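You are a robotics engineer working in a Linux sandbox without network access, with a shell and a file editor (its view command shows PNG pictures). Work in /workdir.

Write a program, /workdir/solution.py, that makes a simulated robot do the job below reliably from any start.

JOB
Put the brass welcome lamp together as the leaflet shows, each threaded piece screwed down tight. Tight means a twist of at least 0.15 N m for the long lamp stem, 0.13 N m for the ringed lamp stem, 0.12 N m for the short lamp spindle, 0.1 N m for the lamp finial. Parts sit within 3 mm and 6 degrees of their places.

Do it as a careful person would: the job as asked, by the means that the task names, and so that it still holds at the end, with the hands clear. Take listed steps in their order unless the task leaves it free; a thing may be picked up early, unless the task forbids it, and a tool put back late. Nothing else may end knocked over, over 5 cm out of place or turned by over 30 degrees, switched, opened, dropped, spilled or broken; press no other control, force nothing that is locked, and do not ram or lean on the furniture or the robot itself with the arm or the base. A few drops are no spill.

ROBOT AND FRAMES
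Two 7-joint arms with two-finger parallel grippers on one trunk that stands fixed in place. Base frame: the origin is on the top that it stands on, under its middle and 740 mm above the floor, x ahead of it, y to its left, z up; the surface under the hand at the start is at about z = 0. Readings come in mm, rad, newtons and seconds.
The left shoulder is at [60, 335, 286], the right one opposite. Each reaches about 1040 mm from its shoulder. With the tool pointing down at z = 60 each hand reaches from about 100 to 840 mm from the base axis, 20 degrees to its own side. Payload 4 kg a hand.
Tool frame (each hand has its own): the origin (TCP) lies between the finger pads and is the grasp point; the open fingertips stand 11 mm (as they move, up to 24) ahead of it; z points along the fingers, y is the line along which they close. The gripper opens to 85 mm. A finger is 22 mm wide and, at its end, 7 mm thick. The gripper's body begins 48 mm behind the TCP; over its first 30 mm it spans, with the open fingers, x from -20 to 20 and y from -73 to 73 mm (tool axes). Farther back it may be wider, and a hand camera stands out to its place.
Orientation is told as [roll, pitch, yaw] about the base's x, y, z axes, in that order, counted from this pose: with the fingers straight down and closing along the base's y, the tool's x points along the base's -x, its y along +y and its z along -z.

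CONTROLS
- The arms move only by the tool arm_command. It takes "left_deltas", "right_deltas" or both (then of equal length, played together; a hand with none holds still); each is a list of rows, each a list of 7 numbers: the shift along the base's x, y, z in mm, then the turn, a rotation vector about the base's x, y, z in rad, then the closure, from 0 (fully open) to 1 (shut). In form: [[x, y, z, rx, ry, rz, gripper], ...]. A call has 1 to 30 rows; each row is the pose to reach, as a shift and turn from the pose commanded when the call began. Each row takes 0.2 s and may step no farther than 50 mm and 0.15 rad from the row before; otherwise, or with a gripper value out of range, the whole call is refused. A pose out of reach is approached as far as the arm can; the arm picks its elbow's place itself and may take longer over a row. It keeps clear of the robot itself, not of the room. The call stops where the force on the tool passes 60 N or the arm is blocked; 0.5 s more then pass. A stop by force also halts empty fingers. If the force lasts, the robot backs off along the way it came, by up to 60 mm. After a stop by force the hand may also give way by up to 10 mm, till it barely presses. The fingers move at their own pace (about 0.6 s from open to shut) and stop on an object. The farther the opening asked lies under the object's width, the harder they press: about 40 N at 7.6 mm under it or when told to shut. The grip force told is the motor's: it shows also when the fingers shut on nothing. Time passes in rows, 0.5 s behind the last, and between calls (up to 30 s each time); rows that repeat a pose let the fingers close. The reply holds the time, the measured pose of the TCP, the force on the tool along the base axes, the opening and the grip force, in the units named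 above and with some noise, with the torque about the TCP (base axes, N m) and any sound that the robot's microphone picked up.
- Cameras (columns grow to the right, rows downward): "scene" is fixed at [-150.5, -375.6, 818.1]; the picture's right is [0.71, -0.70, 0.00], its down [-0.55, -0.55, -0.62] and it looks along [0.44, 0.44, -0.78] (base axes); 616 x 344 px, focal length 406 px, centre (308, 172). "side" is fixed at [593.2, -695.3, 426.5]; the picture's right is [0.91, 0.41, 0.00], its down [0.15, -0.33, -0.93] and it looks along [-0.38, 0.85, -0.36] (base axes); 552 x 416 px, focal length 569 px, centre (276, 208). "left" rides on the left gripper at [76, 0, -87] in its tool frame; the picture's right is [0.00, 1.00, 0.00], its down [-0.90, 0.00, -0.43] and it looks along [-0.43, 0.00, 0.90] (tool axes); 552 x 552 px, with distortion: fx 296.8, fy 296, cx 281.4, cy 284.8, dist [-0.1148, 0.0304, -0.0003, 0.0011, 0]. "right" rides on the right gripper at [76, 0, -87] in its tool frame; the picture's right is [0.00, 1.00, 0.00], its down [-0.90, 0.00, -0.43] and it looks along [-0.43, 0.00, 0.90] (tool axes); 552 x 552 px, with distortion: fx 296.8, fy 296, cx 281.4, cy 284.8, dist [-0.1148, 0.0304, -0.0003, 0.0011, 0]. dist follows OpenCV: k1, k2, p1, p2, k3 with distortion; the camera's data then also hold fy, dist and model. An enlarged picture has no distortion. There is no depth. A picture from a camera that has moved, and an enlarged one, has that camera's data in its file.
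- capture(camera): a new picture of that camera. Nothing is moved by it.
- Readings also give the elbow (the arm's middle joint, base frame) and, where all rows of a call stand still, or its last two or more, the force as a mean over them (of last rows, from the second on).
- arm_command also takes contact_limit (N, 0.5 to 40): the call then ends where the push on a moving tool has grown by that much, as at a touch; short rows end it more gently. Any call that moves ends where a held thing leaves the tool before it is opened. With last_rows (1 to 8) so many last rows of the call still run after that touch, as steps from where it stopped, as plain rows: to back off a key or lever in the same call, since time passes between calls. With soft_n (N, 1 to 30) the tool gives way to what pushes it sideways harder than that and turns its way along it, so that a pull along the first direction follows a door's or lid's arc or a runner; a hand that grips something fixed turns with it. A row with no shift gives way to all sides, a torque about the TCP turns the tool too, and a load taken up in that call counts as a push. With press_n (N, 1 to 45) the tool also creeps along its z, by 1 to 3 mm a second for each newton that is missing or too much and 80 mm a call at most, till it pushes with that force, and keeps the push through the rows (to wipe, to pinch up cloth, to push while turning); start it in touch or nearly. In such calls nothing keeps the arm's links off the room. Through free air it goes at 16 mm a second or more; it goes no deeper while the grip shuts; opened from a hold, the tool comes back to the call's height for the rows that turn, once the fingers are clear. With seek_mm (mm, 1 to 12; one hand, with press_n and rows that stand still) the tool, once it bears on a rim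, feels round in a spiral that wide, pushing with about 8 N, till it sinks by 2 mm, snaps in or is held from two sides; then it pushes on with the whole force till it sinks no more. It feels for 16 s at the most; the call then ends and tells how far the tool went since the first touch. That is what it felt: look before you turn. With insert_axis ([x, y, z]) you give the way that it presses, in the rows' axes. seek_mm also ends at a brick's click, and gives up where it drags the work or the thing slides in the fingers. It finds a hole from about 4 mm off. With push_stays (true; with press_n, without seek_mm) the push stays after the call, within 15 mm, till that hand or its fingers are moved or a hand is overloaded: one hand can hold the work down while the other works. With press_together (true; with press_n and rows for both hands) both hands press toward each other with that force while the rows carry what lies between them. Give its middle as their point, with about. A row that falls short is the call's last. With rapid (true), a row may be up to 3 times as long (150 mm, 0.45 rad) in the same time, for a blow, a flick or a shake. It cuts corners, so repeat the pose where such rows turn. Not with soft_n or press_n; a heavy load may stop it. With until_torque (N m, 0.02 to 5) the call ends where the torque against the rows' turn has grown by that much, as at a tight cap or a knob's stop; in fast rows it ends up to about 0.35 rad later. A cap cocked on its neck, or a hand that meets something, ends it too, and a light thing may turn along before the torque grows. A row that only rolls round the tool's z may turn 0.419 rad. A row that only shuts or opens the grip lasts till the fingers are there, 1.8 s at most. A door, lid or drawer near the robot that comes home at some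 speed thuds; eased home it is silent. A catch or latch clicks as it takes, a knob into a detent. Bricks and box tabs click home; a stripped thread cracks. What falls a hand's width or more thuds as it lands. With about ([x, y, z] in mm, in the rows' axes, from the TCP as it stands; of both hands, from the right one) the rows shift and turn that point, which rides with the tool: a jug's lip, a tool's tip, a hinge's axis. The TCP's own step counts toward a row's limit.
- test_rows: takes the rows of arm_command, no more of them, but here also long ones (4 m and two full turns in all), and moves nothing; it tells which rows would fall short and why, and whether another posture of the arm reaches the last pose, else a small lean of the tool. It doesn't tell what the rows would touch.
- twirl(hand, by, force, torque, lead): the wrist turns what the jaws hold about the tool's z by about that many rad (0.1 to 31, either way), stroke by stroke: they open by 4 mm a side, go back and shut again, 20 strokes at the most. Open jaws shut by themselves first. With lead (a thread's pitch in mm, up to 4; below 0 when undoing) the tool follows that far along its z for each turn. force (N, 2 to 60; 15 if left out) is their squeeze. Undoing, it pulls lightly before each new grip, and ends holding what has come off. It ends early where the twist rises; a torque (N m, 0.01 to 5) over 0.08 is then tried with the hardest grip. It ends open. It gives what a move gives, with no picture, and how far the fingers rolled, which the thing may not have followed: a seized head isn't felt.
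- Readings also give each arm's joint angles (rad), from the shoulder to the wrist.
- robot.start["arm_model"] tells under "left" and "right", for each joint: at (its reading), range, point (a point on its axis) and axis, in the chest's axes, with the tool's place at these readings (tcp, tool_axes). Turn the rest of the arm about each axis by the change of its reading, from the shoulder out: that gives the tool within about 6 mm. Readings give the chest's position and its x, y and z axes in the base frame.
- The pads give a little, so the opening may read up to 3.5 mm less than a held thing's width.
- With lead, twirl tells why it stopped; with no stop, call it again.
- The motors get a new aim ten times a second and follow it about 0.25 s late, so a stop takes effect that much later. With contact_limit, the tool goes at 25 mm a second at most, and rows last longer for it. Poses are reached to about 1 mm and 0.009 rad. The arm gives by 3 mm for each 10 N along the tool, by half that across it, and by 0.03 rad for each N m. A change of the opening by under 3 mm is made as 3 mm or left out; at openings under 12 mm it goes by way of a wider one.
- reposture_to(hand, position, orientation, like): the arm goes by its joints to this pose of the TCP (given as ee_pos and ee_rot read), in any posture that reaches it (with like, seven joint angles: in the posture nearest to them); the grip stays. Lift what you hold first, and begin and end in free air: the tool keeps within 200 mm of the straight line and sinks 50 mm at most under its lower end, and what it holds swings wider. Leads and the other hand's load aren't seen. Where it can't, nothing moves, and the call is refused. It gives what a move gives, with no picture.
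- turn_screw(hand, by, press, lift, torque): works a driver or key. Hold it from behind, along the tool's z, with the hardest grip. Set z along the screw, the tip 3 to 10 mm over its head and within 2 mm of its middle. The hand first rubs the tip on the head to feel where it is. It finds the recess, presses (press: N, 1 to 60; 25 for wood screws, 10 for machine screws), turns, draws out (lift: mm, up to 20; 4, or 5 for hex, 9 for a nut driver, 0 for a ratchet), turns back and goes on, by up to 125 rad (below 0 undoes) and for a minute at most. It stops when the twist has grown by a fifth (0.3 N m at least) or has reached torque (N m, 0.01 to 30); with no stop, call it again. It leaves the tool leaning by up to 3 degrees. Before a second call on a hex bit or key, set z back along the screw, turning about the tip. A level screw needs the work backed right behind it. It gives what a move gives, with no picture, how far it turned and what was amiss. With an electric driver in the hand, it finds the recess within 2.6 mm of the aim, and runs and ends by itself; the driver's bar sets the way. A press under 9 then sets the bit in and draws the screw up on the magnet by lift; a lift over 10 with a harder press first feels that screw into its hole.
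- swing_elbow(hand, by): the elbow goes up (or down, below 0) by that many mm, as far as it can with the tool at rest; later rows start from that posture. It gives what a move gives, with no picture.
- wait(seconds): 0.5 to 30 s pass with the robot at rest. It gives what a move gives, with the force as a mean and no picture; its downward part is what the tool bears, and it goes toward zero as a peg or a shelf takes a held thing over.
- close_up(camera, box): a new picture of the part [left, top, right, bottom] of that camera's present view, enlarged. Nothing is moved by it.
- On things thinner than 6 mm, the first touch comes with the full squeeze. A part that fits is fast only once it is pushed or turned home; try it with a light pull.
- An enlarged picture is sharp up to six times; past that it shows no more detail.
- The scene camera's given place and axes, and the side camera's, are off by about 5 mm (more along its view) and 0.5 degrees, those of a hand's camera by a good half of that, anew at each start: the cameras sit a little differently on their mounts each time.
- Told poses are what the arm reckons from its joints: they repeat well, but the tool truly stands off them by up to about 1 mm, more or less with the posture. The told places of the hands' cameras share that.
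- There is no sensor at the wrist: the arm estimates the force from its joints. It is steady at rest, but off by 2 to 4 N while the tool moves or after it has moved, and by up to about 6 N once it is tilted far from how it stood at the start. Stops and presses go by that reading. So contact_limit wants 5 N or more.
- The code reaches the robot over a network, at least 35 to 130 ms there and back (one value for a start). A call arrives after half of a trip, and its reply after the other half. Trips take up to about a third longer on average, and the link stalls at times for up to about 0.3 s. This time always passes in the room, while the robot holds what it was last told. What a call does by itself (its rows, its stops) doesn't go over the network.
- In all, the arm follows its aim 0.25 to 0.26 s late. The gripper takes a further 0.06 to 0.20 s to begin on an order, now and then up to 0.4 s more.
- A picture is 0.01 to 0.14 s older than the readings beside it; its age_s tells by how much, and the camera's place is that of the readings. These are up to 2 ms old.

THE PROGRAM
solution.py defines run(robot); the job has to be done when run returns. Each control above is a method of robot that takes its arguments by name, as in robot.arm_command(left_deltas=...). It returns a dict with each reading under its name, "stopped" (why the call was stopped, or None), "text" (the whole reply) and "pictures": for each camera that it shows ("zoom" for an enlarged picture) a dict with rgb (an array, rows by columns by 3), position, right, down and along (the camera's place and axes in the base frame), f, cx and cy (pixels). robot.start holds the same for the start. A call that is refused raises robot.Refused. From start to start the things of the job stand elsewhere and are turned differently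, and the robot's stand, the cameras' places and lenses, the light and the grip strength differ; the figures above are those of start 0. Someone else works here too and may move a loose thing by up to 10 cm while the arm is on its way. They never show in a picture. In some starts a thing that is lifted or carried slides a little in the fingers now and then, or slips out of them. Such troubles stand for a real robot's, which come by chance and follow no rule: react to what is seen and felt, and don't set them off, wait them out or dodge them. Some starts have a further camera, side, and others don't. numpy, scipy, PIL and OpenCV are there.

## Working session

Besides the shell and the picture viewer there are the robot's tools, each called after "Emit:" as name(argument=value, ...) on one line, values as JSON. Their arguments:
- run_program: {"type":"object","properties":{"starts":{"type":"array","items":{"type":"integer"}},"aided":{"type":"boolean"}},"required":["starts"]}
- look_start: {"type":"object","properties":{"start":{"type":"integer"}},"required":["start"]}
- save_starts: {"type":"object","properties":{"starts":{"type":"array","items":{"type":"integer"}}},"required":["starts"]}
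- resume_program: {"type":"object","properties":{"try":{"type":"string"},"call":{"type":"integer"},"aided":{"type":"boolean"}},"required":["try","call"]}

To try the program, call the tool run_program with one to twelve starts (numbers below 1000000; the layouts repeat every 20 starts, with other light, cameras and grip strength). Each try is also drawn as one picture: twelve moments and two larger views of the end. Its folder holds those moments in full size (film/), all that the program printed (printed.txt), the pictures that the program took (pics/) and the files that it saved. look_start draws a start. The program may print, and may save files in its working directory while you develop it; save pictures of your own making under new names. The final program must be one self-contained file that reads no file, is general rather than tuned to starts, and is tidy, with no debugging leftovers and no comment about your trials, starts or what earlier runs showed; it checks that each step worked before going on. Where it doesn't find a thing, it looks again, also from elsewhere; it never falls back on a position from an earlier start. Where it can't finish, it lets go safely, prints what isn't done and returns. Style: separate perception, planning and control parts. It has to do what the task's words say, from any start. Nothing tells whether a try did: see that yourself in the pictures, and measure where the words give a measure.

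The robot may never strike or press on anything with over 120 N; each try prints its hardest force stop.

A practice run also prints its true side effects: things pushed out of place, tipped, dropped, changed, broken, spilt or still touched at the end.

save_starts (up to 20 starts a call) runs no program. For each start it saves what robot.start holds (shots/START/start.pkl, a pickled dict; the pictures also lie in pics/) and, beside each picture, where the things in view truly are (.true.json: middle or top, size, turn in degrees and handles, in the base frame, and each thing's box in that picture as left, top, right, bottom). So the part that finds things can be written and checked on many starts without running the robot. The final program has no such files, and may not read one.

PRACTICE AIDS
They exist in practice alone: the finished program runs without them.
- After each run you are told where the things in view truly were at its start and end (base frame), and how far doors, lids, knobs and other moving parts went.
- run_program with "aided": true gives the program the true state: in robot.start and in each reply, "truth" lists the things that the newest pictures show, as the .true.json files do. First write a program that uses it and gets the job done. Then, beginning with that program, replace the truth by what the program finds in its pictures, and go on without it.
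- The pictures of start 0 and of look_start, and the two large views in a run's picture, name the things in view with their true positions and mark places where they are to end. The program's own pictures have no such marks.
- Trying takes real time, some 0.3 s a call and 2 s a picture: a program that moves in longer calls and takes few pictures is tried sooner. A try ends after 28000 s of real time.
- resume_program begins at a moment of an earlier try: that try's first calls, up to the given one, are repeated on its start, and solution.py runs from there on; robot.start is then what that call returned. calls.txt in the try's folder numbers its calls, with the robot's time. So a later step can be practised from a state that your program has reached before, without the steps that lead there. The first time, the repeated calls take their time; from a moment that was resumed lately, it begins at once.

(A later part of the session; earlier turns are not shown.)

View /workdir/tmp/m1.png

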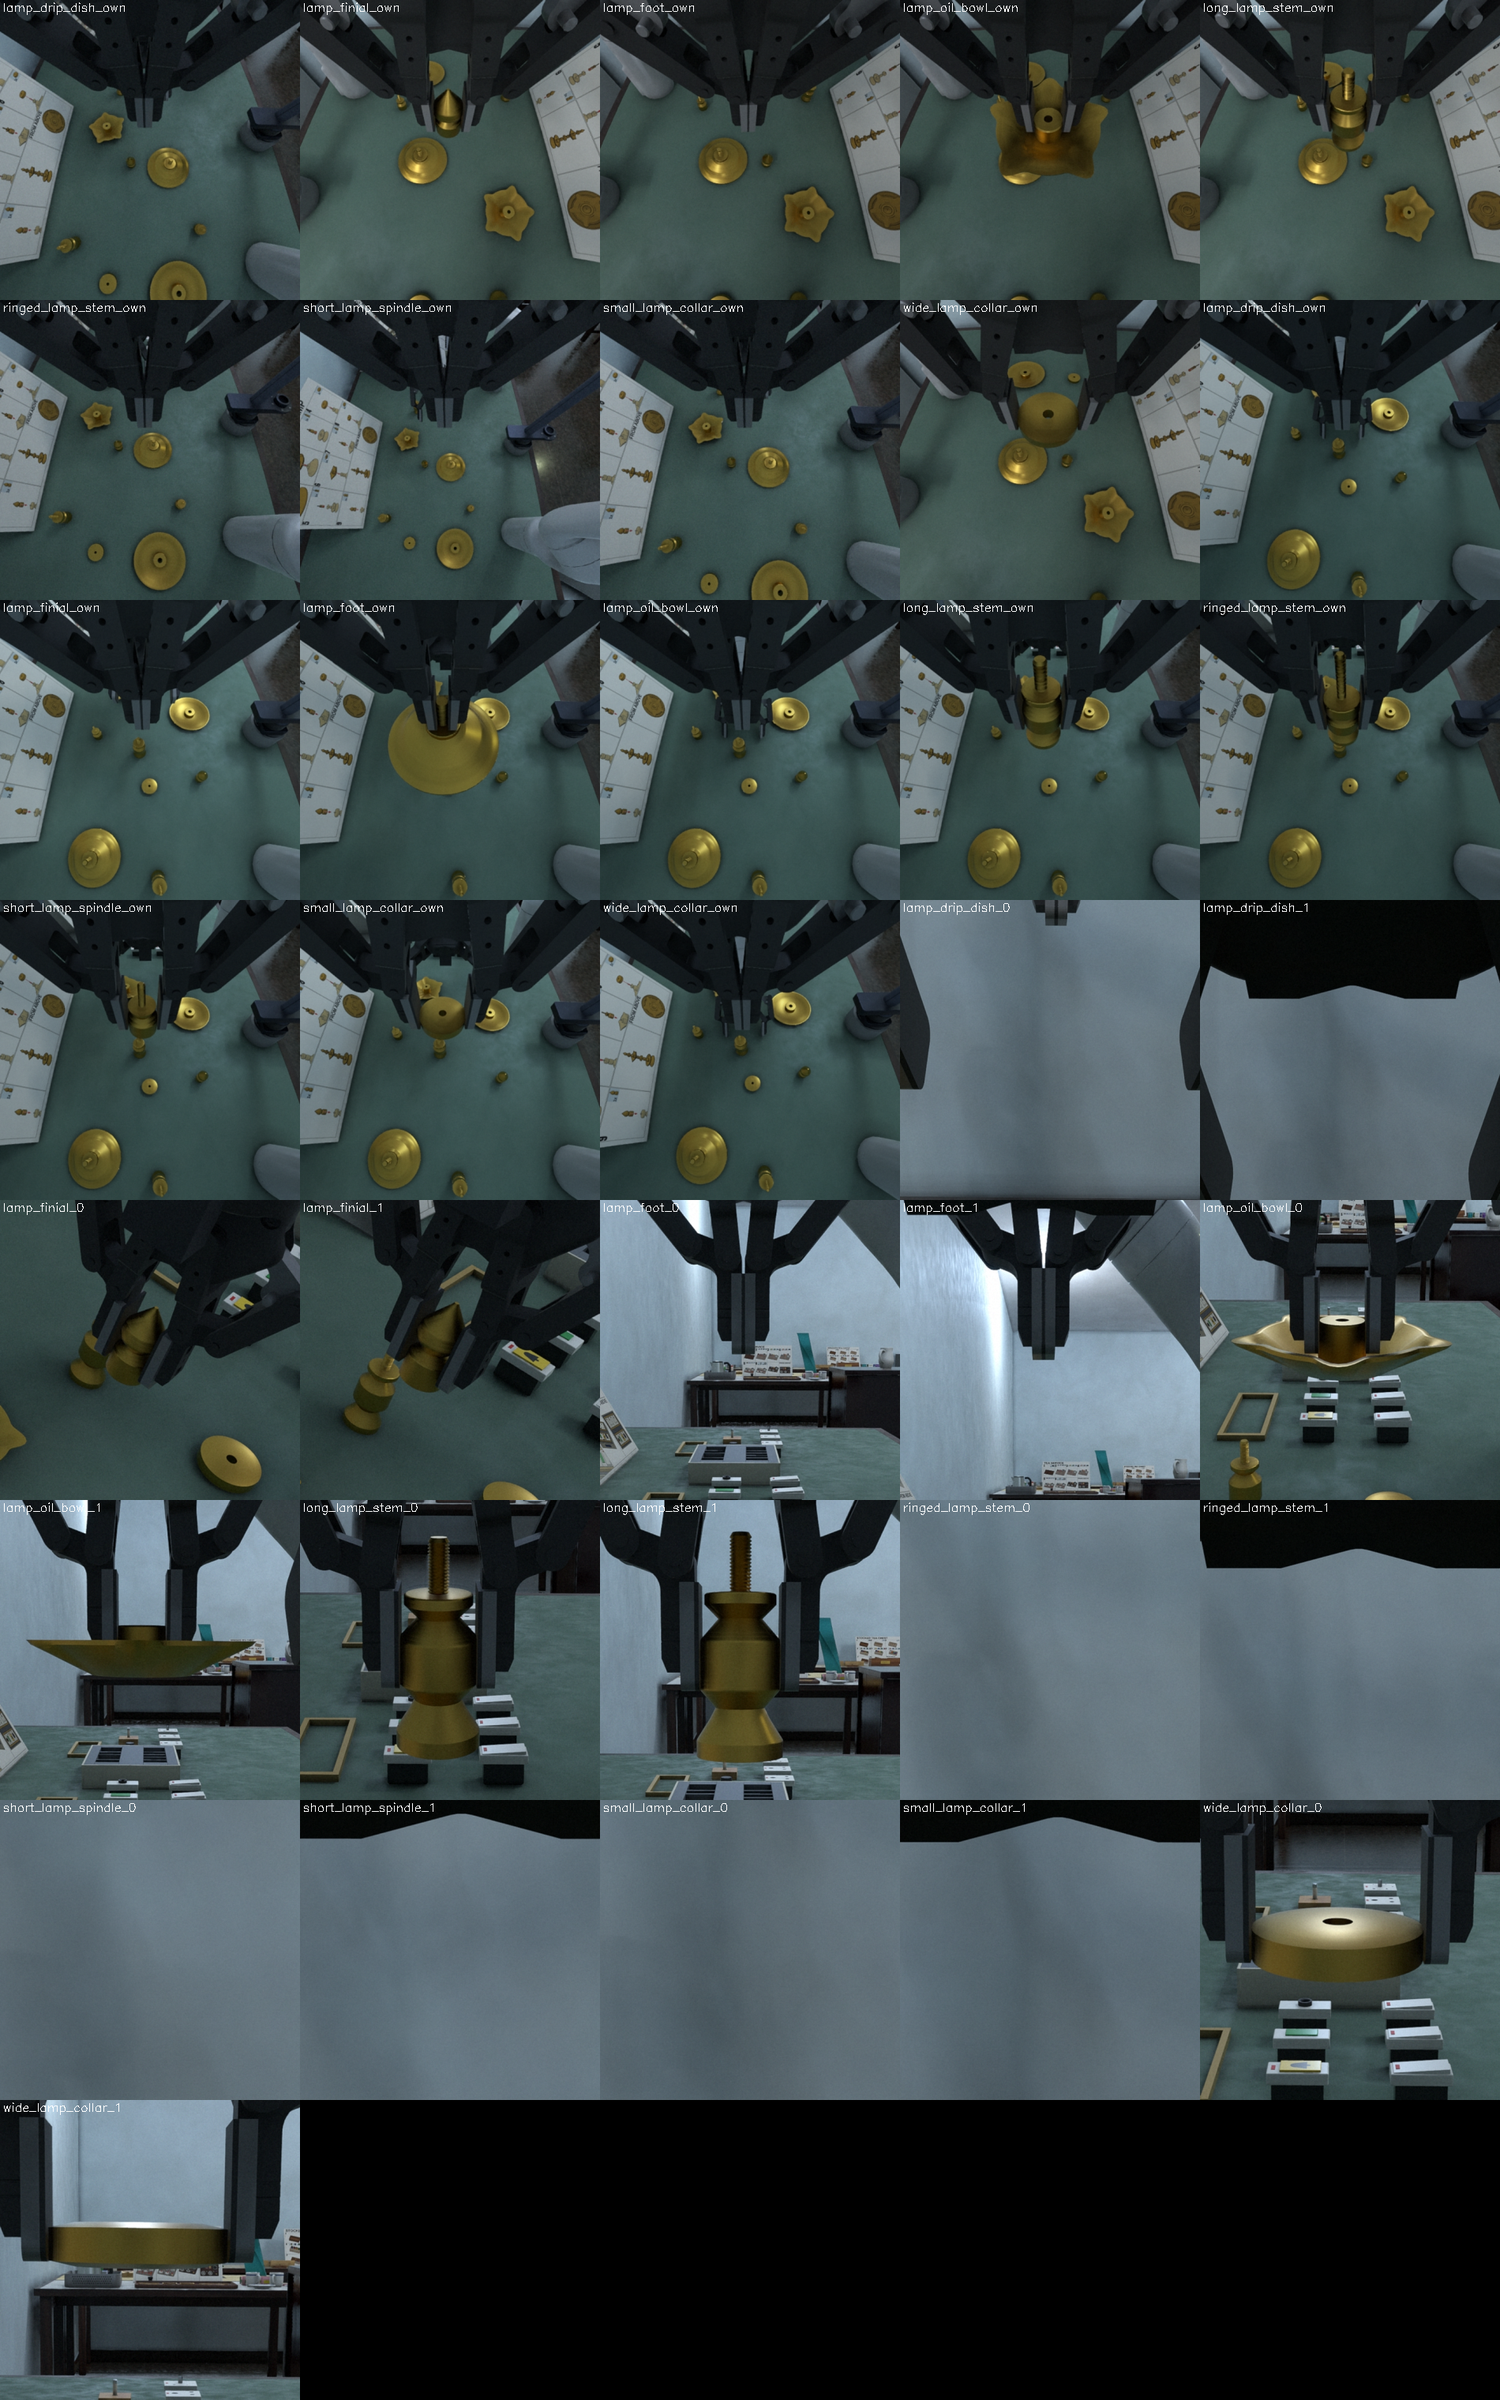

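```bash
cd /workdir && cat > src/a_head.py <<'EOF'
"""Puts the brass welcome lamp together with a two-armed robot.

The file has four parts: the lamp's pieces as the leaflet shows them, perception (outlines in the
hand cameras), planning (reach and clearance) and control (the arms and the steps of the job).
Lengths are in mm, angles in rad, and places in the robot's base frame.
"""
import math
from dataclasses import dataclass, field, replace

import cv2
import numpy as np
from scipy.ndimage import map_coordinates, maximum_filter
from scipy.optimize import least_squares
from scipy.spatial.transform import Rotation

UP = np.array([0.0, 0.0, 1.0])


class Trouble(Exception):
    """A step did not work out; the text says how."""


def wrap(angle):
    return (angle + math.pi) % (2 * math.pi) - math.pi


def turn(vector):
    """The rotation matrix of a rotation vector."""
    return cv2.Rodrigues(np.asarray(vector, float))[0]


def heading(angle):
    return np.array([math.cos(angle), math.sin(angle), 0.0])


def at_height(point, z):
    return np.array([point[0], point[1], z], float)


def gap(a, b):
    """The distance between two places as seen from above."""
    return math.hypot(a[0] - b[0], a[1] - b[1])


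@dataclass(frozen=True)
class Pose:
    """A frame: its origin, and its axes as columns."""
    origin: np.ndarray
    axes: np.ndarray = field(default_factory=lambda: np.eye(3))

    def apply(self, points):
        return np.asarray(points, float) @ self.axes.T + self.origin

    def local(self, points):
        return (np.asarray(points, float) - self.origin) @ self.axes

    def inverse(self):
        return Pose(-self.origin @ self.axes, self.axes.T)

    def shifted(self, shift):
        return Pose(self.origin + shift, self.axes)

    def __matmul__(self, other):
        return Pose(self.apply(other.origin), self.axes @ other.axes)


# --------------------------------------------------------------------------------------------------
# The lamp's pieces
# --------------------------------------------------------------------------------------------------

@dataclass(frozen=True, eq=False)
class Piece:
    """A turned brass piece. Its profile runs from the bottom up as (radius, height) pairs."""
    name: str
    profile: tuple
    shoulder: float         # height of the face that the next piece sits on
    grip_width: float
    grip_height: float      # of the grasp point over the piece's bottom
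    lead: float = 0.0       # pitch of the thread that it is screwed onto; 0 if it only slips on
    spouts: float = 0.0     # how far its five spouts stand out from the rim

    @property
    def radius(self):
        return max(r for r, _ in self.profile) + self.spouts

    @property
    def height(self):
        return max(z for _, z in self.profile)


FOOT = Piece("lamp foot",
             ((55, 1), (55, 6), (46, 9), (35, 19), (19, 27), (14.6, 30), (14.6, 35), (4.8, 35), (4.8, 59), (3.8, 60)),
             35, 10, 61)
DISH = Piece("lamp drip dish",
             ((14.5, 0), (58, 13), (58, 15), (14.5, 4), (14.5, 16)),
             16, 29, 28.5)
LONG_STEM = Piece("long lamp stem",
                  ((16, 0), (16, 6), (9, 18), (14.7, 25), (14.7, 42), (7.8, 50.5), (13, 56), (13, 60), (3.8, 60),
                   (3.8, 79), (3, 80)),
                  60, 29.4, 42, lead=1.5)
WIDE_COLLAR = Piece("wide lamp collar",
                    ((6, 0), (25, 1.5), (25, 10.5), (6, 12)),
                    12, 50, 22.5)
RINGED_STEM = Piece("ringed lamp stem",
                    ((14, 0), (14, 5), (10, 14), (13, 17), (13, 29), (8, 32), (8, 35), (13, 38), (13, 48), (2.8, 48),
                     (2.8, 79.3), (2.2, 80)),
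                    48, 26, 40, lead=1.25)
BOWL = Piece("lamp oil bowl",
             ((25, 0), (43, 15.5), (43, 17), (11.5, 4), (11.5, 23)),
             23, 23, 31, spouts=11)
SPINDLE = Piece("short lamp spindle",
                ((12, 0), (12, 16), (7, 21), (7, 24), (10, 27), (10, 29), (2.3, 29), (2.3, 48.4), (1.8, 49)),
                29, 24, 27, lead=1.0)
SMALL_COLLAR = Piece("small lamp collar",
                     ((4, 0), (18, 1.5), (18, 9.5), (4, 11)),
                     11, 36, 24.5)
FINIAL = Piece("lamp finial",
               ((9, 0), (11.5, 8), (11.5, 14), (7, 19), (12, 24), (12, 30), (1, 47)),
               47, 24, 27, lead=0.8)
PIECES = (FOOT, DISH, LONG_STEM, WIDE_COLLAR, RINGED_STEM, BOWL, SPINDLE, SMALL_COLLAR, FINIAL)


def seat_height(piece):
    """The height of the piece's bottom in the finished lamp."""
    return float(sum(lower.shoulder for lower in PIECES[:PIECES.index(piece)]))


@dataclass(frozen=True)
class Body:
    """A piece at a place."""
    piece: Piece
    pose: Pose

    @property
    def origin(self):
        return self.pose.origin

    def rings(self):
        return self.pose.apply(piece_rings(self.piece))


RING_ANGLES = np.linspace(0, 2 * math.pi, 120, endpoint=False)


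def piece_rings(piece, cache={}):
    """The circles of the piece's profile in its own frame: rings by angles by xyz."""
    if piece not in cache:
        r, z = np.array(piece.profile, float).T
        spouts = piece.spouts * np.outer(r > r.max() - 1, np.maximum(np.cos(5 * RING_ANGLES), 0) ** 2)
        radii = r[:, None] + spouts
        cache[piece] = np.stack([radii * np.cos(RING_ANGLES), radii * np.sin(RING_ANGLES), z[:, None] + 0 * radii], -1)
    return cache[piece]


def standing(piece, place, spin=0.0):
    return Body(piece, Pose(np.array(place, float), turn(spin * UP)))
EOF
cat > src/b_see.py <<'EOF'


# --------------------------------------------------------------------------------------------------
# Perception
# --------------------------------------------------------------------------------------------------

PICTURE_SIZE = 552
BRASS_LEVEL = 0.08          # (red - blue) / sum: brass lies above this, the table and the hands below


def fingertip_reach(opening):
    """How far the fingertips stand ahead of the grasp point."""
    return float(np.interp(opening, (0, 17, 25, 38, 51, 68, 85), (23.9, 24.1, 23.8, 22.6, 20.7, 16.7, 11)))


def hand_boxes(opening):
    """The fingers and the palm as boxes (x from, to, y from, to, z from, to) in the tool frame."""
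    half, tip = opening / 2, fingertip_reach(opening)
    finger = ((-11, 11, half, half + 8, tip - 14, tip), (-11, 11, half, half + 15, tip - 42, tip - 14),
              (-20, 20, half, half + 35, -48, tip - 42))
    mirrored = tuple((x0, x1, -y1, -y0, z0, z1) for x0, x1, y0, y1, z0, z1 in finger)
    return finger + mirrored + ((-20, 20, -73, 73, -78, -48),)


def box_corners(box):
    return np.array([(x, y, z) for x in box[0:2] for y in box[2:4] for z in box[4:6]], float)


@dataclass(frozen=True)
class Camera:
    """A camera's lens and its pose, whose axes are the picture's right, down and along."""
    pose: Pose
    focal: np.ndarray
    centre: np.ndarray
    distortion: np.ndarray

    @staticmethod
    def of(picture):
        axes = np.array([picture["right"], picture["down"], picture["along"]], float).T
        return Camera(Pose(np.array(picture["position"], float), axes),
                      np.array([picture["f"], picture.get("fy", picture["f"])], float),
                      np.array([picture["cx"], picture["cy"]], float),
                      np.array(picture.get("dist", np.zeros(5)), float))

    def corrected(self, mount):
        """The camera with the error of its mount (a shift and a turn in its own axes) taken out."""
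        return replace(self, pose=self.pose @ Pose(mount[:3], turn(mount[3:])))

    def project(self, points):
        local = self.pose.local(points)
        flat = np.clip(local[..., :2] / np.maximum(local[..., 2:], 1.0), -2, 2)
        x, y = flat[..., 0], flat[..., 1]
        k1, k2, p1, p2, k3 = self.distortion
        rr = x * x + y * y
        scale = 1 + rr * (k1 + rr * (k2 + rr * k3))
        bent = np.stack([x * scale + 2 * p1 * x * y + p2 * (rr + 2 * x * x),
                         y * scale + 2 * p2 * x * y + p1 * (rr + 2 * y * y)], -1)
        return bent * self.focal + self.centre

    def point_at(self, pixels, z):
        """Where the rays through the pixels meet the level plane at height z (NaN if they don't)."""
        bent = (np.asarray(pixels, float).reshape(-1, 1, 2) - self.centre) / self.focal
        flat = cv2.undistortPoints(bent, np.eye(3), self.distortion)[:, 0]
        rays = np.column_stack([flat, np.ones(len(flat))]) @ self.pose.axes.T
        fall = np.where(rays[:, 2] < -0.05, rays[:, 2], np.nan)
        return self.pose.origin + rays * ((z - self.pose.origin[2]) / fall)[:, None]

    def pixels_per_mm(self, point):
        return self.focal[0] / max(self.pose.local(point)[2], 1.0)


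def fill_hull(mask, pixels):
    hull = cv2.convexHull(np.round(pixels.reshape(-1, 2) * 16).astype(np.int32))
    cv2.fillConvexPoly(mask, hull, 1, shift=4)


def draw(camera, bodies):
    """The pixels that the bodies cover."""
    mask = np.zeros((PICTURE_SIZE, PICTURE_SIZE), np.uint8)
    for body in bodies:
        rings = camera.project(body.rings())
        if body.piece.spouts:
            for ring in rings:
                cv2.fillPoly(mask, [np.round(ring * 16).astype(np.int32)], 1, shift=4)
            rings = rings[:, np.cos(5 * RING_ANGLES) <= 0]
        for lower in range(len(rings) - 1):
            fill_hull(mask, rings[lower:lower + 2])
    return mask


def sample(image, pixels, order=0, outside=0):
    return map_coordinates(image, [pixels[..., 1], pixels[..., 0]], order=order, cval=outside)


class View:
    """A picture from a hand's camera, with the state of that hand."""

    def __init__(self, picture, tool, opening, mount, held=None):
        self.told = Camera.of(picture)
        self.camera = self.told.corrected(mount)
        self.tool = tool
        self.rgb = cv2.GaussianBlur(picture["rgb"].astype(np.float32), (0, 0), 0.8)
        self.brassiness = (self.rgb[..., 0] - self.rgb[..., 2]) / (self.rgb.sum(2) + 6)
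        self.hidden = draw(self.camera, [held] if held else [])
        for box in hand_boxes(opening):
            fill_hull(self.hidden, self.camera.project(tool.apply(box_corners(box))))


def contour_points(body, eye):
    """Points where the piece's surface turns away from the eye, and the contour's direction there.

    Both are in the piece's own frame. They lie on its circles and on the flanks between them.
    """
    eye = body.pose.local(eye)
    profile = np.array(body.piece.profile, float)
    steps = np.diff(np.vstack([(0, profile[0, 1]), profile, (0, profile[-1, 1])]), axis=0)
    normals = np.column_stack([steps[:, 1], -steps[:, 0]])
    distance, bearing = math.hypot(eye[0], eye[1]), math.atan2(eye[1], eye[0])
    rings = piece_rings(body.piece)
    along_rings = np.roll(rings, -1, 1) - np.roll(rings, 1, 1)
    points, directions = [], []
    for i, (r, z) in enumerate(profile):
        facing = normals[i:i + 2, :1] * (distance * np.cos(RING_ANGLES - bearing) - r) + normals[i:i + 2, 1:] * (eye[2] - z)
        stride = int(np.clip(round(24 / r), 1, 8))
        chosen = np.flatnonzero((facing[0] * facing[1] < 0) & (np.arange(len(RING_ANGLES)) % stride == 0))
        points.append(rings[i, chosen])
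        directions.append(along_rings[i, chosen])
    for (r, z), step, (outward, upward) in zip(profile[:-1], steps[1:-1], normals[1:-1]):
        cosine = (r * outward - upward * (eye[2] - z)) / (outward * distance) if outward * distance else 2
        if abs(cosine) < 1 and not body.piece.spouts:
            shares = np.linspace(0, 1, int(np.linalg.norm(step) * distance / np.linalg.norm(eye)) + 2)[1:-1, None]
            for side in (-1, 1):
                radial = heading(bearing + side * math.acos(cosine))
                flank = step[0] * radial + step[1] * UP
                points.append(r * radial + z * UP + shares * flank)
                directions.append(np.tile(flank, (len(shares), 1)))
    directions = np.vstack(directions)
    return np.vstack(points), directions / np.linalg.norm(directions, axis=1, keepdims=True)


class Outline:
    """The outline that some bodies should have in a view, and the brass edges found near it."""

    def __init__(self, view, camera, bodies, reach):
        mask = draw(camera, bodies)
        self.points, owners, pixels, normals = [], [], [], []
        for index, body in enumerate(bodies):
            points, directions = contour_points(body, camera.pose.origin)
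            here = camera.project(body.pose.apply(points))
            along = camera.project(body.pose.apply(points + 0.05 * directions)) - here
            across = along[:, ::-1] * (1, -1) / np.maximum(np.linalg.norm(along, axis=1, keepdims=True), 1e-9)
            outward = sample(mask, here - 2 * across).astype(int) - sample(mask, here + 2 * across)
            clear = sum(sample(view.hidden, here + step * across, outside=1) for step in (-4, 0, 4)) == 0
            keep = (outward != 0) & clear
            self.points.append(points[keep])
            owners.append(np.full(keep.sum(), index))
            pixels.append(here[keep])
            normals.append(across[keep] * outward[keep, None])
        self.owner, pixels, self.normals = np.concatenate(owners), np.vstack(pixels), np.vstack(normals)
        self.scale = np.array([camera.pixels_per_mm(body.pose.apply(body.piece.height / 2 * UP))
                               for body in bodies])[self.owner]
        self._find_edges(view, pixels, reach)

    def _find_edges(self, view, pixels, reach):
        span = math.ceil(max(reach * self.scale.max(initial=1), 2)) + 2
        offsets = np.arange(-span, span + 1.0)
        lines = sample(view.brassiness, pixels[:, None] + offsets[:, None] * self.normals[:, None], 1, np.nan)
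        drop = np.nan_to_num(lines[:, :-2] - lines[:, 2:])
        crossing = (lines[:, :-2] > BRASS_LEVEL - 0.08) & (lines[:, 2:] < BRASS_LEVEL + 0.05)
        peaks = (drop[:, 1:-1] >= drop[:, :-2]) & (drop[:, 1:-1] >= drop[:, 2:]) & (drop[:, 1:-1] > 0.05)
        peaks &= crossing[:, 1:-1]
        best = np.argmin(np.where(peaks, np.abs(offsets[2:-2]), np.inf), axis=1)
        rows = np.arange(len(pixels))
        before, peak, after = (drop[rows, best + k] for k in range(3))
        fraction = 0.5 * (after - before) / np.maximum(2 * peak - before - after, 1e-6)
        self.found = peaks[rows, best]
        self.edges = pixels + (offsets[best + 2] + np.where(self.found, fraction, 0))[:, None] * self.normals
        self.backed = ~self.found & (lines[:, span:].min(axis=1) > BRASS_LEVEL)

    def misses(self, camera, bodies):
        """How far outside the found edges the bodies' outline runs, in mm, point by point."""
        pixels = np.vstack([camera.project(body.pose.apply(points)) for body, points in zip(bodies, self.points)])
        return ((pixels - self.edges) * self.normals).sum(1) / self.scale


@dataclass
class Fit:
    """The best values of a model, and how much of its outline the pictures bear out."""
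    values: np.ndarray
    support: float      # share of the visible outline that lies on a brass edge
    agreement: float    # the same, leaving out where other brass lies behind the outline
    points: int

    @property
    def good(self):
        return self.points >= 12 and self.support > 0.35 and self.agreement > 0.75


def fit_outlines(model, views, start, spread, reach=6.0, only=None):
    """Fits model(values, view) -> (camera, bodies) to the brass edges in the views.

    start and spread are what is known of the values beforehand. With only, the fit is judged by the
    body of that index alone.
    """
    start, spread = np.array(start, float), np.array(spread, float)
    values = start.copy()
    while True:
        outlines = [Outline(view, *model(values, view), reach) for view in views]

        def residuals(scaled):
            guess = start + scaled * spread
            misses = np.concatenate([outline.misses(*model(guess, view))[outline.found]
                                     for outline, view in zip(outlines, views)])
            tolerance = reach / 4
            softened = np.sign(misses) * tolerance * np.sqrt(np.log1p((misses / tolerance) ** 2))
            return np.concatenate([softened / 0.5, scaled])

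        values = start + spread * least_squares(residuals, (values - start) / spread, method="lm", max_nfev=150).x
        if reach < 0.6:
            break
        reach *= 0.6
    close, backed = [], []
    for view in views:
        camera, bodies = model(values, view)
        outline = Outline(view, camera, bodies, 0.5)
        judged = outline.owner == only if only is not None else np.ones(len(outline.owner), bool)
        allowed = np.maximum(0.35, 1.0 / outline.scale)
        close.append((outline.found & (np.abs(outline.misses(camera, bodies)) < allowed))[judged])
        backed.append(outline.backed[judged])
    close, backed = np.concatenate(close), np.concatenate(backed)
    return Fit(values, close.sum() / max(len(close), 1), close.sum() / max((~backed).sum(), 1), int(close.sum()))
EOF
cat > dev/load.py <<'EOF'
import glob,types,sys
def load():
    src=''.join(open(f).read() for f in sorted(glob.glob('/workdir/src/[a-y]_*.py')))
    open('/workdir/tmp/_joined.py','w').write(src)
    m=types.ModuleType('S'); sys.modules['S']=m
    exec(compile(src,'/workdir/tmp/_joined.py','exec'),m.__dict__); return m
EOF
cat > dev/t1.py <<'EOF'
import sys; sys.path.insert(0,'dev')
from load import load; S=load()
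import pickle,numpy as np,cv2,time
from scipy.spatial.transform import Rotation as Rot
FL=np.diag([-1.,1,-1])
P={p.name:p for p in S.PIECES}
def view(p,mount=np.zeros(6),w=85): return S.View(p,S.Pose(np.array(p['tcp']),Rot.from_euler('xyz',p['rot']).as_matrix()@FL),w,mount)
def overlay(v,cam,bodies,gain=1.6):
    im=np.clip(v.rgb[:,:,::-1]*gain,0,255).astype(np.uint8); im[v.hidden>0]//=2
    o=S.Outline(v,cam,bodies,0.8); px=np.vstack([cam.project(b.pose.apply(q)) for b,q in zip(bodies,o.points)]); m=o.misses(cam,bodies)
    for q,f,e in zip(px,o.found,m): cv2.circle(im,tuple(np.round(q*16).astype(int)),24,(0,255,0) if f and abs(e)<.3 else (0,255,255) if f else (0,0,255),-1,cv2.LINE_AA,4)
    return im
if __name__=='__main__':
  ims=[]
  for s in (2,8,13,16):
    pics,tr=pickle.load(open(f'runs/011_start{s}/data.pkl','rb'))
    for i,p in enumerate(pics):
        if p['tag']=='wide': continue
        v=view(p); pc=P[p['tag']]; c=tr[p['tag']]['centre']; t=time.time()
        model=lambda x,v:(v.camera,[S.standing(pc,[x[0],x[1],x[3]],x[2])])
        f=max((S.fit_outlines(model,[v],[c[0],c[1],a,0],[10,10,1,2]) for a in ((0,.4,.8) if pc.spouts else (0,))),key=lambda f:f.support)
        print(s,i,p['hand'][0],p['tag'],np.round(f.values-[c[0],c[1],0,0],1),round(f.support,2),round(f.agreement,2),f.points,round(time.time()-t,2))
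        if s==8: ims.append(cv2.resize(overlay(v,*model(f.values,v)),(276,276),interpolation=cv2.INTER_AREA))
  ims=ims[:15]; cv2.imwrite('tmp/m1.png',np.vstack([np.hstack(ims[i:i+5]) for i in (0,5,10)]))
EOF
python3 dev/t1.py
```

```text
2 1 l lamp drip dish [ 3.6  4.5 -0.   0.9] 1.0 1.0 120 0.37
2 2 l small lamp collar [ 0.8  3.8  0.1 -0.1] 0.88 0.88 111 0.34
2 4 l lamp drip dish [ 2.5  4.8 -0.1  0.8] 1.0 1.0 110 0.24
2 5 l small lamp collar [1.5 4.7 0.1 0.6] 0.83 0.83 105 0.34
2 6 l ringed lamp stem [ 1.5  4.5 -0.2 -0.3] 0.8 0.8 67 0.05
2 7 l short lamp spindle [ 2.2  3.6 -0.1  0.1] 0.74 0.74 56 0.06
2 9 r lamp foot [ 2.4  1.2 -0.  -0.1] 0.1 0.1 13 0.13
2 10 r lamp finial [ 2.9  0.5  0.  -0. ] 0.19 0.2 15 0.06
2 12 r lamp foot [ 1.8  2.8 -0.   0. ] 0.28 0.28 34 0.06
2 13 r wide lamp collar [ 2.3  2.5  0.  -0.1] 0.91 0.91 115 0.04
2 14 r lamp oil bowl [ 7.1  0.5 -0.  -0.9] 0.98 0.98 117 0.16
2 15 r lamp finial [ 0.2  3.2 -0.3  0.1] 0.35 0.35 25 0.05
8 1 l short lamp spindle [-3.   1.6  0.   0.6] 0.64 0.64 69 0.16
8 2 l lamp finial [-3.  1.  0. -0.] 0.2 0.24 20 0.05
8 4 l lamp drip dish [-2.1  0.4 -0.1  0. ] 0.0 0.0 0 0.1
8 5 l ringed lamp stem [-2.9  0.6 -0.  -0.4] 0.77 0.77 79 0.04
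8 6 l short lamp spindle [-3.2  1.2  0.   0.1] 0.81 0.81 66 0.04
8 7 l lamp finial [-3.9  3.   0.  -0.1] 0.33 0.35 26 0.08
8 9 r lamp oil bowl [-1.5 -0.9  0.7  0.9] 0.97 0.97 116 0.1
8 10 r small lamp collar [ 1.5  1.7 -0.1  0.5] 0.93 0.93 117 0.35
8 11 r short lamp spindle [ 2.2  2.  -0.   0.1] 0.69 0.7 78 0.05
8 12 r lamp finial [2.3 1.4 0.  0. ] 0.14 0.17 14 0.06
8 14 r lamp foot [ 1.6  2.6  0.  -0. ] 0.65 0.65 79 0.06
8 15 r wide lamp collar [1.5 2.4 0.1 0.4] 0.91 0.91 115 0.3
8 16 r lamp oil bowl [-2.9 -0.3  0.7  0.3] 0.99 0.99 119 0.09
8 17 r small lamp collar [0.7 2.2 0.1 0.4] 0.89 0.89 110 0.28
8 18 r ringed lamp stem [ 1.6  1.8 -0.  -0.8] 0.76 0.76 87 0.04
8 19 r short lamp spindle [ 1.5  2.3 -0.   0.1] 0.79 0.79 72 0.03
8 20 r lamp finial [ 1.1 -0.2  0.   0. ] 0.31 0.31 24 0.18
13 1 l small lamp collar [ 0.4  1.  -0.   0.1] 0.91 0.91 115 0.24
13 2 l long lamp stem [ 0.6  1.2 -0.  -0.5] 0.64 0.64 70 0.06
13 4 l lamp foot [-0.1  0.  -0.  -0. ] 0.73 0.73 89 0.06
13 5 l small lamp collar [-0.3 -0.2  0.1 -0. ] 0.67 0.67 82 0.07
13 6 l long lamp stem [ 0.1  0.7  0.  -0.1] 0.54 0.54 56 0.1
13 7 l ringed lamp stem [0.2 0.2 0.  0.2] 0.78 0.78 73 0.04
13 9 r lamp oil bowl [-4.2  0.2 -0.1  3.2] 0.97 0.97 115 0.11
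13 10 r long lamp stem [0.7 2.5 0.  0.1] 0.72 0.72 92 0.05
13 12 r lamp drip dish [ 1.9 -0.   0.   0.3] 1.0 1.0 120 0.17
13 13 r wide lamp collar [ 0.6  0.4 -0.   2.2] 0.75 0.75 94 0.39
13 14 r lamp oil bowl [-4.9  0.  -0.1  3.6] 1.0 1.0 119 0.11
13 15 r long lamp stem [ 2.2  1.5 -0.  -0.2] 0.64 0.64 70 0.05
13 16 r ringed lamp stem [ 0.5  1.5  0.  -0.1] 0.73 0.73 84 0.04
13 17 r lamp finial [0.3 0.8 0.1 0. ] 0.04 0.05 3 0.07
16 1 l lamp foot [ 1.2 -3.2  0.   0.4] 0.85 0.85 104 0.1
16 2 l wide lamp collar [ 1.4 -2.8  0.1  4.8] 0.91 0.91 116 0.31
16 3 l short lamp spindle [ 0.8 -2.6  0.   0.5] 0.87 0.87 86 0.15
16 4 l lamp finial [-0.3 -4.4  0.   0.2] 0.16 0.19 16 0.06
16 6 l lamp foot [ 1.6 -3.2 -0.   0.2] 0.95 0.95 105 0.16
16 7 l wide lamp collar [ 1.2 -3.5  0.1  3.8] 0.84 0.84 104 0.29
16 8 l small lamp collar [-0.4 -4.7  0.2  0.9] 0.92 0.92 118 0.34
16 9 l long lamp stem [ 0.1 -3.2 -0.1 -0.4] 0.8 0.8 74 0.04
16 10 l ringed lamp stem [ 0.4 -3.9 -0.1 -0.2] 0.85 0.85 66 0.05
16 11 l short lamp spindle [ 1.1 -2.6 -0.   0.5] 0.89 0.89 88 0.17
16 12 l lamp finial [ 1.3 -3.6  0.   0. ] 0.01 0.01 1 0.06
16 14 r wide lamp collar [-1.9  1.6 -0.  -0. ] 0.92 0.92 120 0.05
16 15 r lamp oil bowl [ 3.7  4.  -0.1  1.3] 0.96 0.96 113 0.1
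16 17 r wide lamp collar [-1.7  2.   0.  -0.1] 0.89 0.89 114 0.1
16 18 r lamp oil bowl [ 3.4  4.8 -0.1  0.8] 1.0 1.0 117 0.11
16 19 r small lamp collar [-1.5  1.1 -0.   0. ] 0.91 0.91 117 0.03
```

View /workdir/tmp/m1.png

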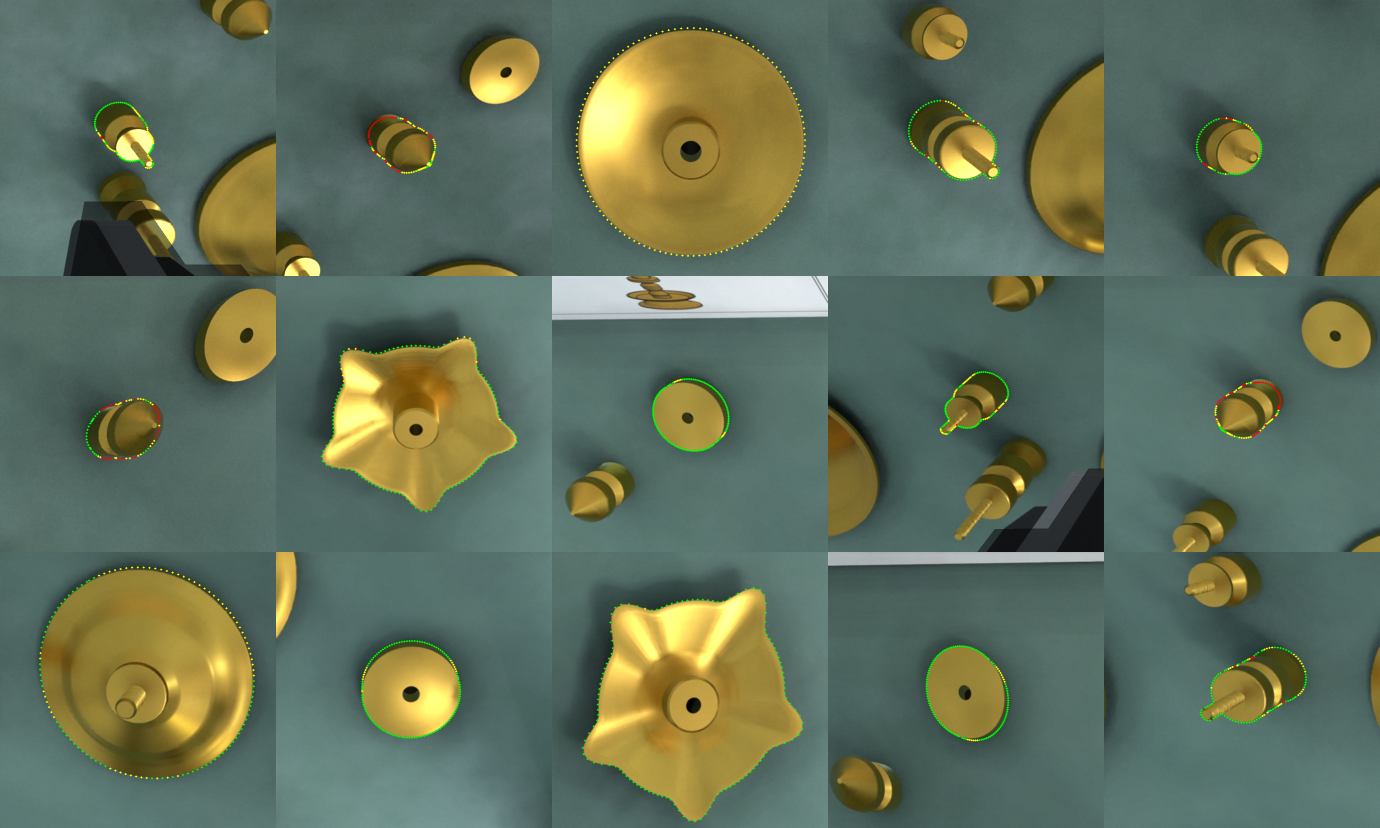

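```bash
cd /workdir && python3 - <<'EOF'
import re
s=open('src/b_see.py').read()
i=s.index('def fit_outlines')
s=s[:i]+'''def fit_outlines(model, views, start, spread, reach=6.0, only=None):
    """Fits model(values, view) -> (camera, bodies) to the brass edges in the views.

    start and spread are what is known of the values beforehand, reach is how far off (in mm) the
    outline may be at first. With only, the fit is judged by the body of that index alone.
    """
    start, spread = np.array(start, float), np.array(spread, float)
    values = start.copy()
    while reach > 0.3:
        outlines = [Outline(view, *model(values, view), reach) for view in views]

        def misses(guess):
            return np.concatenate([outline.misses(*model(guess, view))[outline.found]
                                   for outline, view in zip(outlines, views)])

        now = misses(values)
        slopes = np.column_stack([(misses(values + nudge) - now) * 100 for nudge in np.diag(spread / 100)])
        step = np.zeros(len(values))
        for _ in range(6):
            trust = 1 / (1 + ((now + slopes @ step) / (0.5 * reach)) ** 2) ** 2
            weighted = slopes.T * trust / EDGE_NOISE ** 2
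            step = -np.linalg.solve(weighted @ slopes + np.eye(len(values)), weighted @ now + (values - start) / spread)
        values = values + step * spread
        reach *= 0.7
    close, backed = [], []
    for view in views:
        camera, bodies = model(values, view)
        outline = Outline(view, camera, bodies, 0.5)
        judged = outline.owner == only if only is not None else np.ones(len(outline.owner), bool)
        allowed = np.maximum(0.35, 1.2 / outline.scale)
        close.append((outline.found & (np.abs(outline.misses(camera, bodies)) < allowed))[judged])
        backed.append(outline.backed[judged])
    close, backed = np.concatenate(close), np.concatenate(backed)
    return Fit(values, close.sum() / max(len(close), 1), close.sum() / max((~backed).sum(), 1), int(close.sum()))
'''
s=s.replace("the table and the hands below\n","the table and the hands below\nEDGE_NOISE = 0.25\n")
open('src/b_see.py','w').write(s)
s=open('src/a_head.py').read()
s=s.replace("from scipy.optimize import least_squares\n","")
open('src/a_head.py','w').write(s)
EOF
python3 dev/t1.py | awk '{print $1,$4,$5,$6,$(NF-3),$(NF-2),$NF}' | sort -k2 | column -c 200; python3 -c "
import pickle
for s in (0,7,13):
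    st=pickle.load(open(f'shots/{s}/start.pkl','rb')); m=st['arm_model']['left']
    print({k:v for k,v in m.items() if k in('point','range','axis')}, st['chest position'])
print(st['arm_model']['right']['point'][:2])
"; grep -i -m8 twirl runs/009_start3/calls.txt | cut -c1-200; grep -i -m6 'twirl' runs/009_start3/printed.txt | cut -c1-400
```

```text
{'range': [[-3.05433, 3.05433], [-2.19911, 2.19911], [-3.05433, 3.05433], [0.03491, 2.53073], [-3.05433, 3.05433], [-2.04204, 2.04204], [-3.05433, 3.05433]], 'point': [[60.0, 330.0, -128.3], [59.7, 335.4, 0.0], [84.6, 343.0, 208.9], [108.0, 338.2, 418.0], [294.8, 272.8, 352.3], [390.6, 242.5, 318.8], [390.5, 242.4, 151.3]], 'axis': [[0.0, 0.0, -1.0], [-0.0511, 0.9987, 0.0], [0.1199, 0.0061, 0.9928], [0.2867, 0.9572, -0.0406], [0.905, -0.2845, -0.3164], [0.2998, 0.954, -0.0002], [-0.0007, 0.0, -1.0]]} [0.0, 0.1, 285.9]
{'range': [[-3.05433, 3.05433], [-2.19911, 2.19911], [-3.05433, 3.05433], [0.03491, 2.53073], [-3.05433, 3.05433], [-2.04204, 2.04204], [-3.05433, 3.05433]], 'point': [[60.0, 330.0, -128.3], [60.4, 335.4, 0.0], [145.3, 335.5, 192.6], [226.1, 324.2, 386.6], [368.3, 191.3, 311.7], [442.3, 126.2, 272.8], [442.1, 126.1, 105.4]], 'axis': [[0.0, 0.0, -1.0], [0.0738, 0.9973, 0.0], [0.4014, -0.0297, 0.9154], [0.5727, 0.7881, -0.2255], [0.6996, -0.6133, -0.3666], [0.6592, 0.752, -0.0001], [-0.0001, 0.0, -1.0]]} [0.1, 0.2, 285.8]
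{'range': [[-3.05433, 3.05433], [-2.19911, 2.19911], [-3.05433, 3.05433], [0.03491, 2.53073], [-3.05433, 3.05433], [-2.04204, 2.04204], [-3.05433, 3.05433]], 'point': [[60.0, 330.0, -128.3], [57.1, 334.5, 0.0], [154.0, 403.1, 173.8], [250.9, 462.1, 351.1], [403.4, 320.4, 338.0], [482.4, 250.4, 329.7], [482.9, 250.2, 162.2]], 'axis': [[0.0, 0.0, -1.0], [-0.5332, 0.846, 0.0], [0.4766, 0.3004, 0.8262], [0.5234, 0.6581, -0.5412], [0.7474, -0.6597, -0.0793], [0.6618, 0.7496, 0.0019], [0.0036, -0.0006, -1.0]]} [-0.1, -0.1, 285.8]
[[60.0, -330.0, -128.3], [59.1, -335.3, 0.0]]
34 85.9 s twirl
35 119.0 s twirl
36 148.0 s twirl
37 159.5 s twirl
69 230.5 s twirl
70 265.8 s twirl
71 300.1 s twirl
72 324.0 s twirl
  >> twirl ['fingers rolled: 6.999', 'strokes: 4']
  >> twirl ['fingers rolled: 6.999', 'strokes: 4']
  >> twirl ['fingers rolled: 4.747', 'strokes: 4', 'stopped: the twist at the wrist rose to the torque asked for']
  >> twirl ['fingers rolled: 0.0', 'strokes: 2', 'stopped: the twist at the wrist rose to the torque asked for']
  >> twirl ['fingers rolled: 6.999', 'strokes: 4']
  >> twirl ['fingers rolled: 6.999', 'strokes: 4']bash: column: command not found
```

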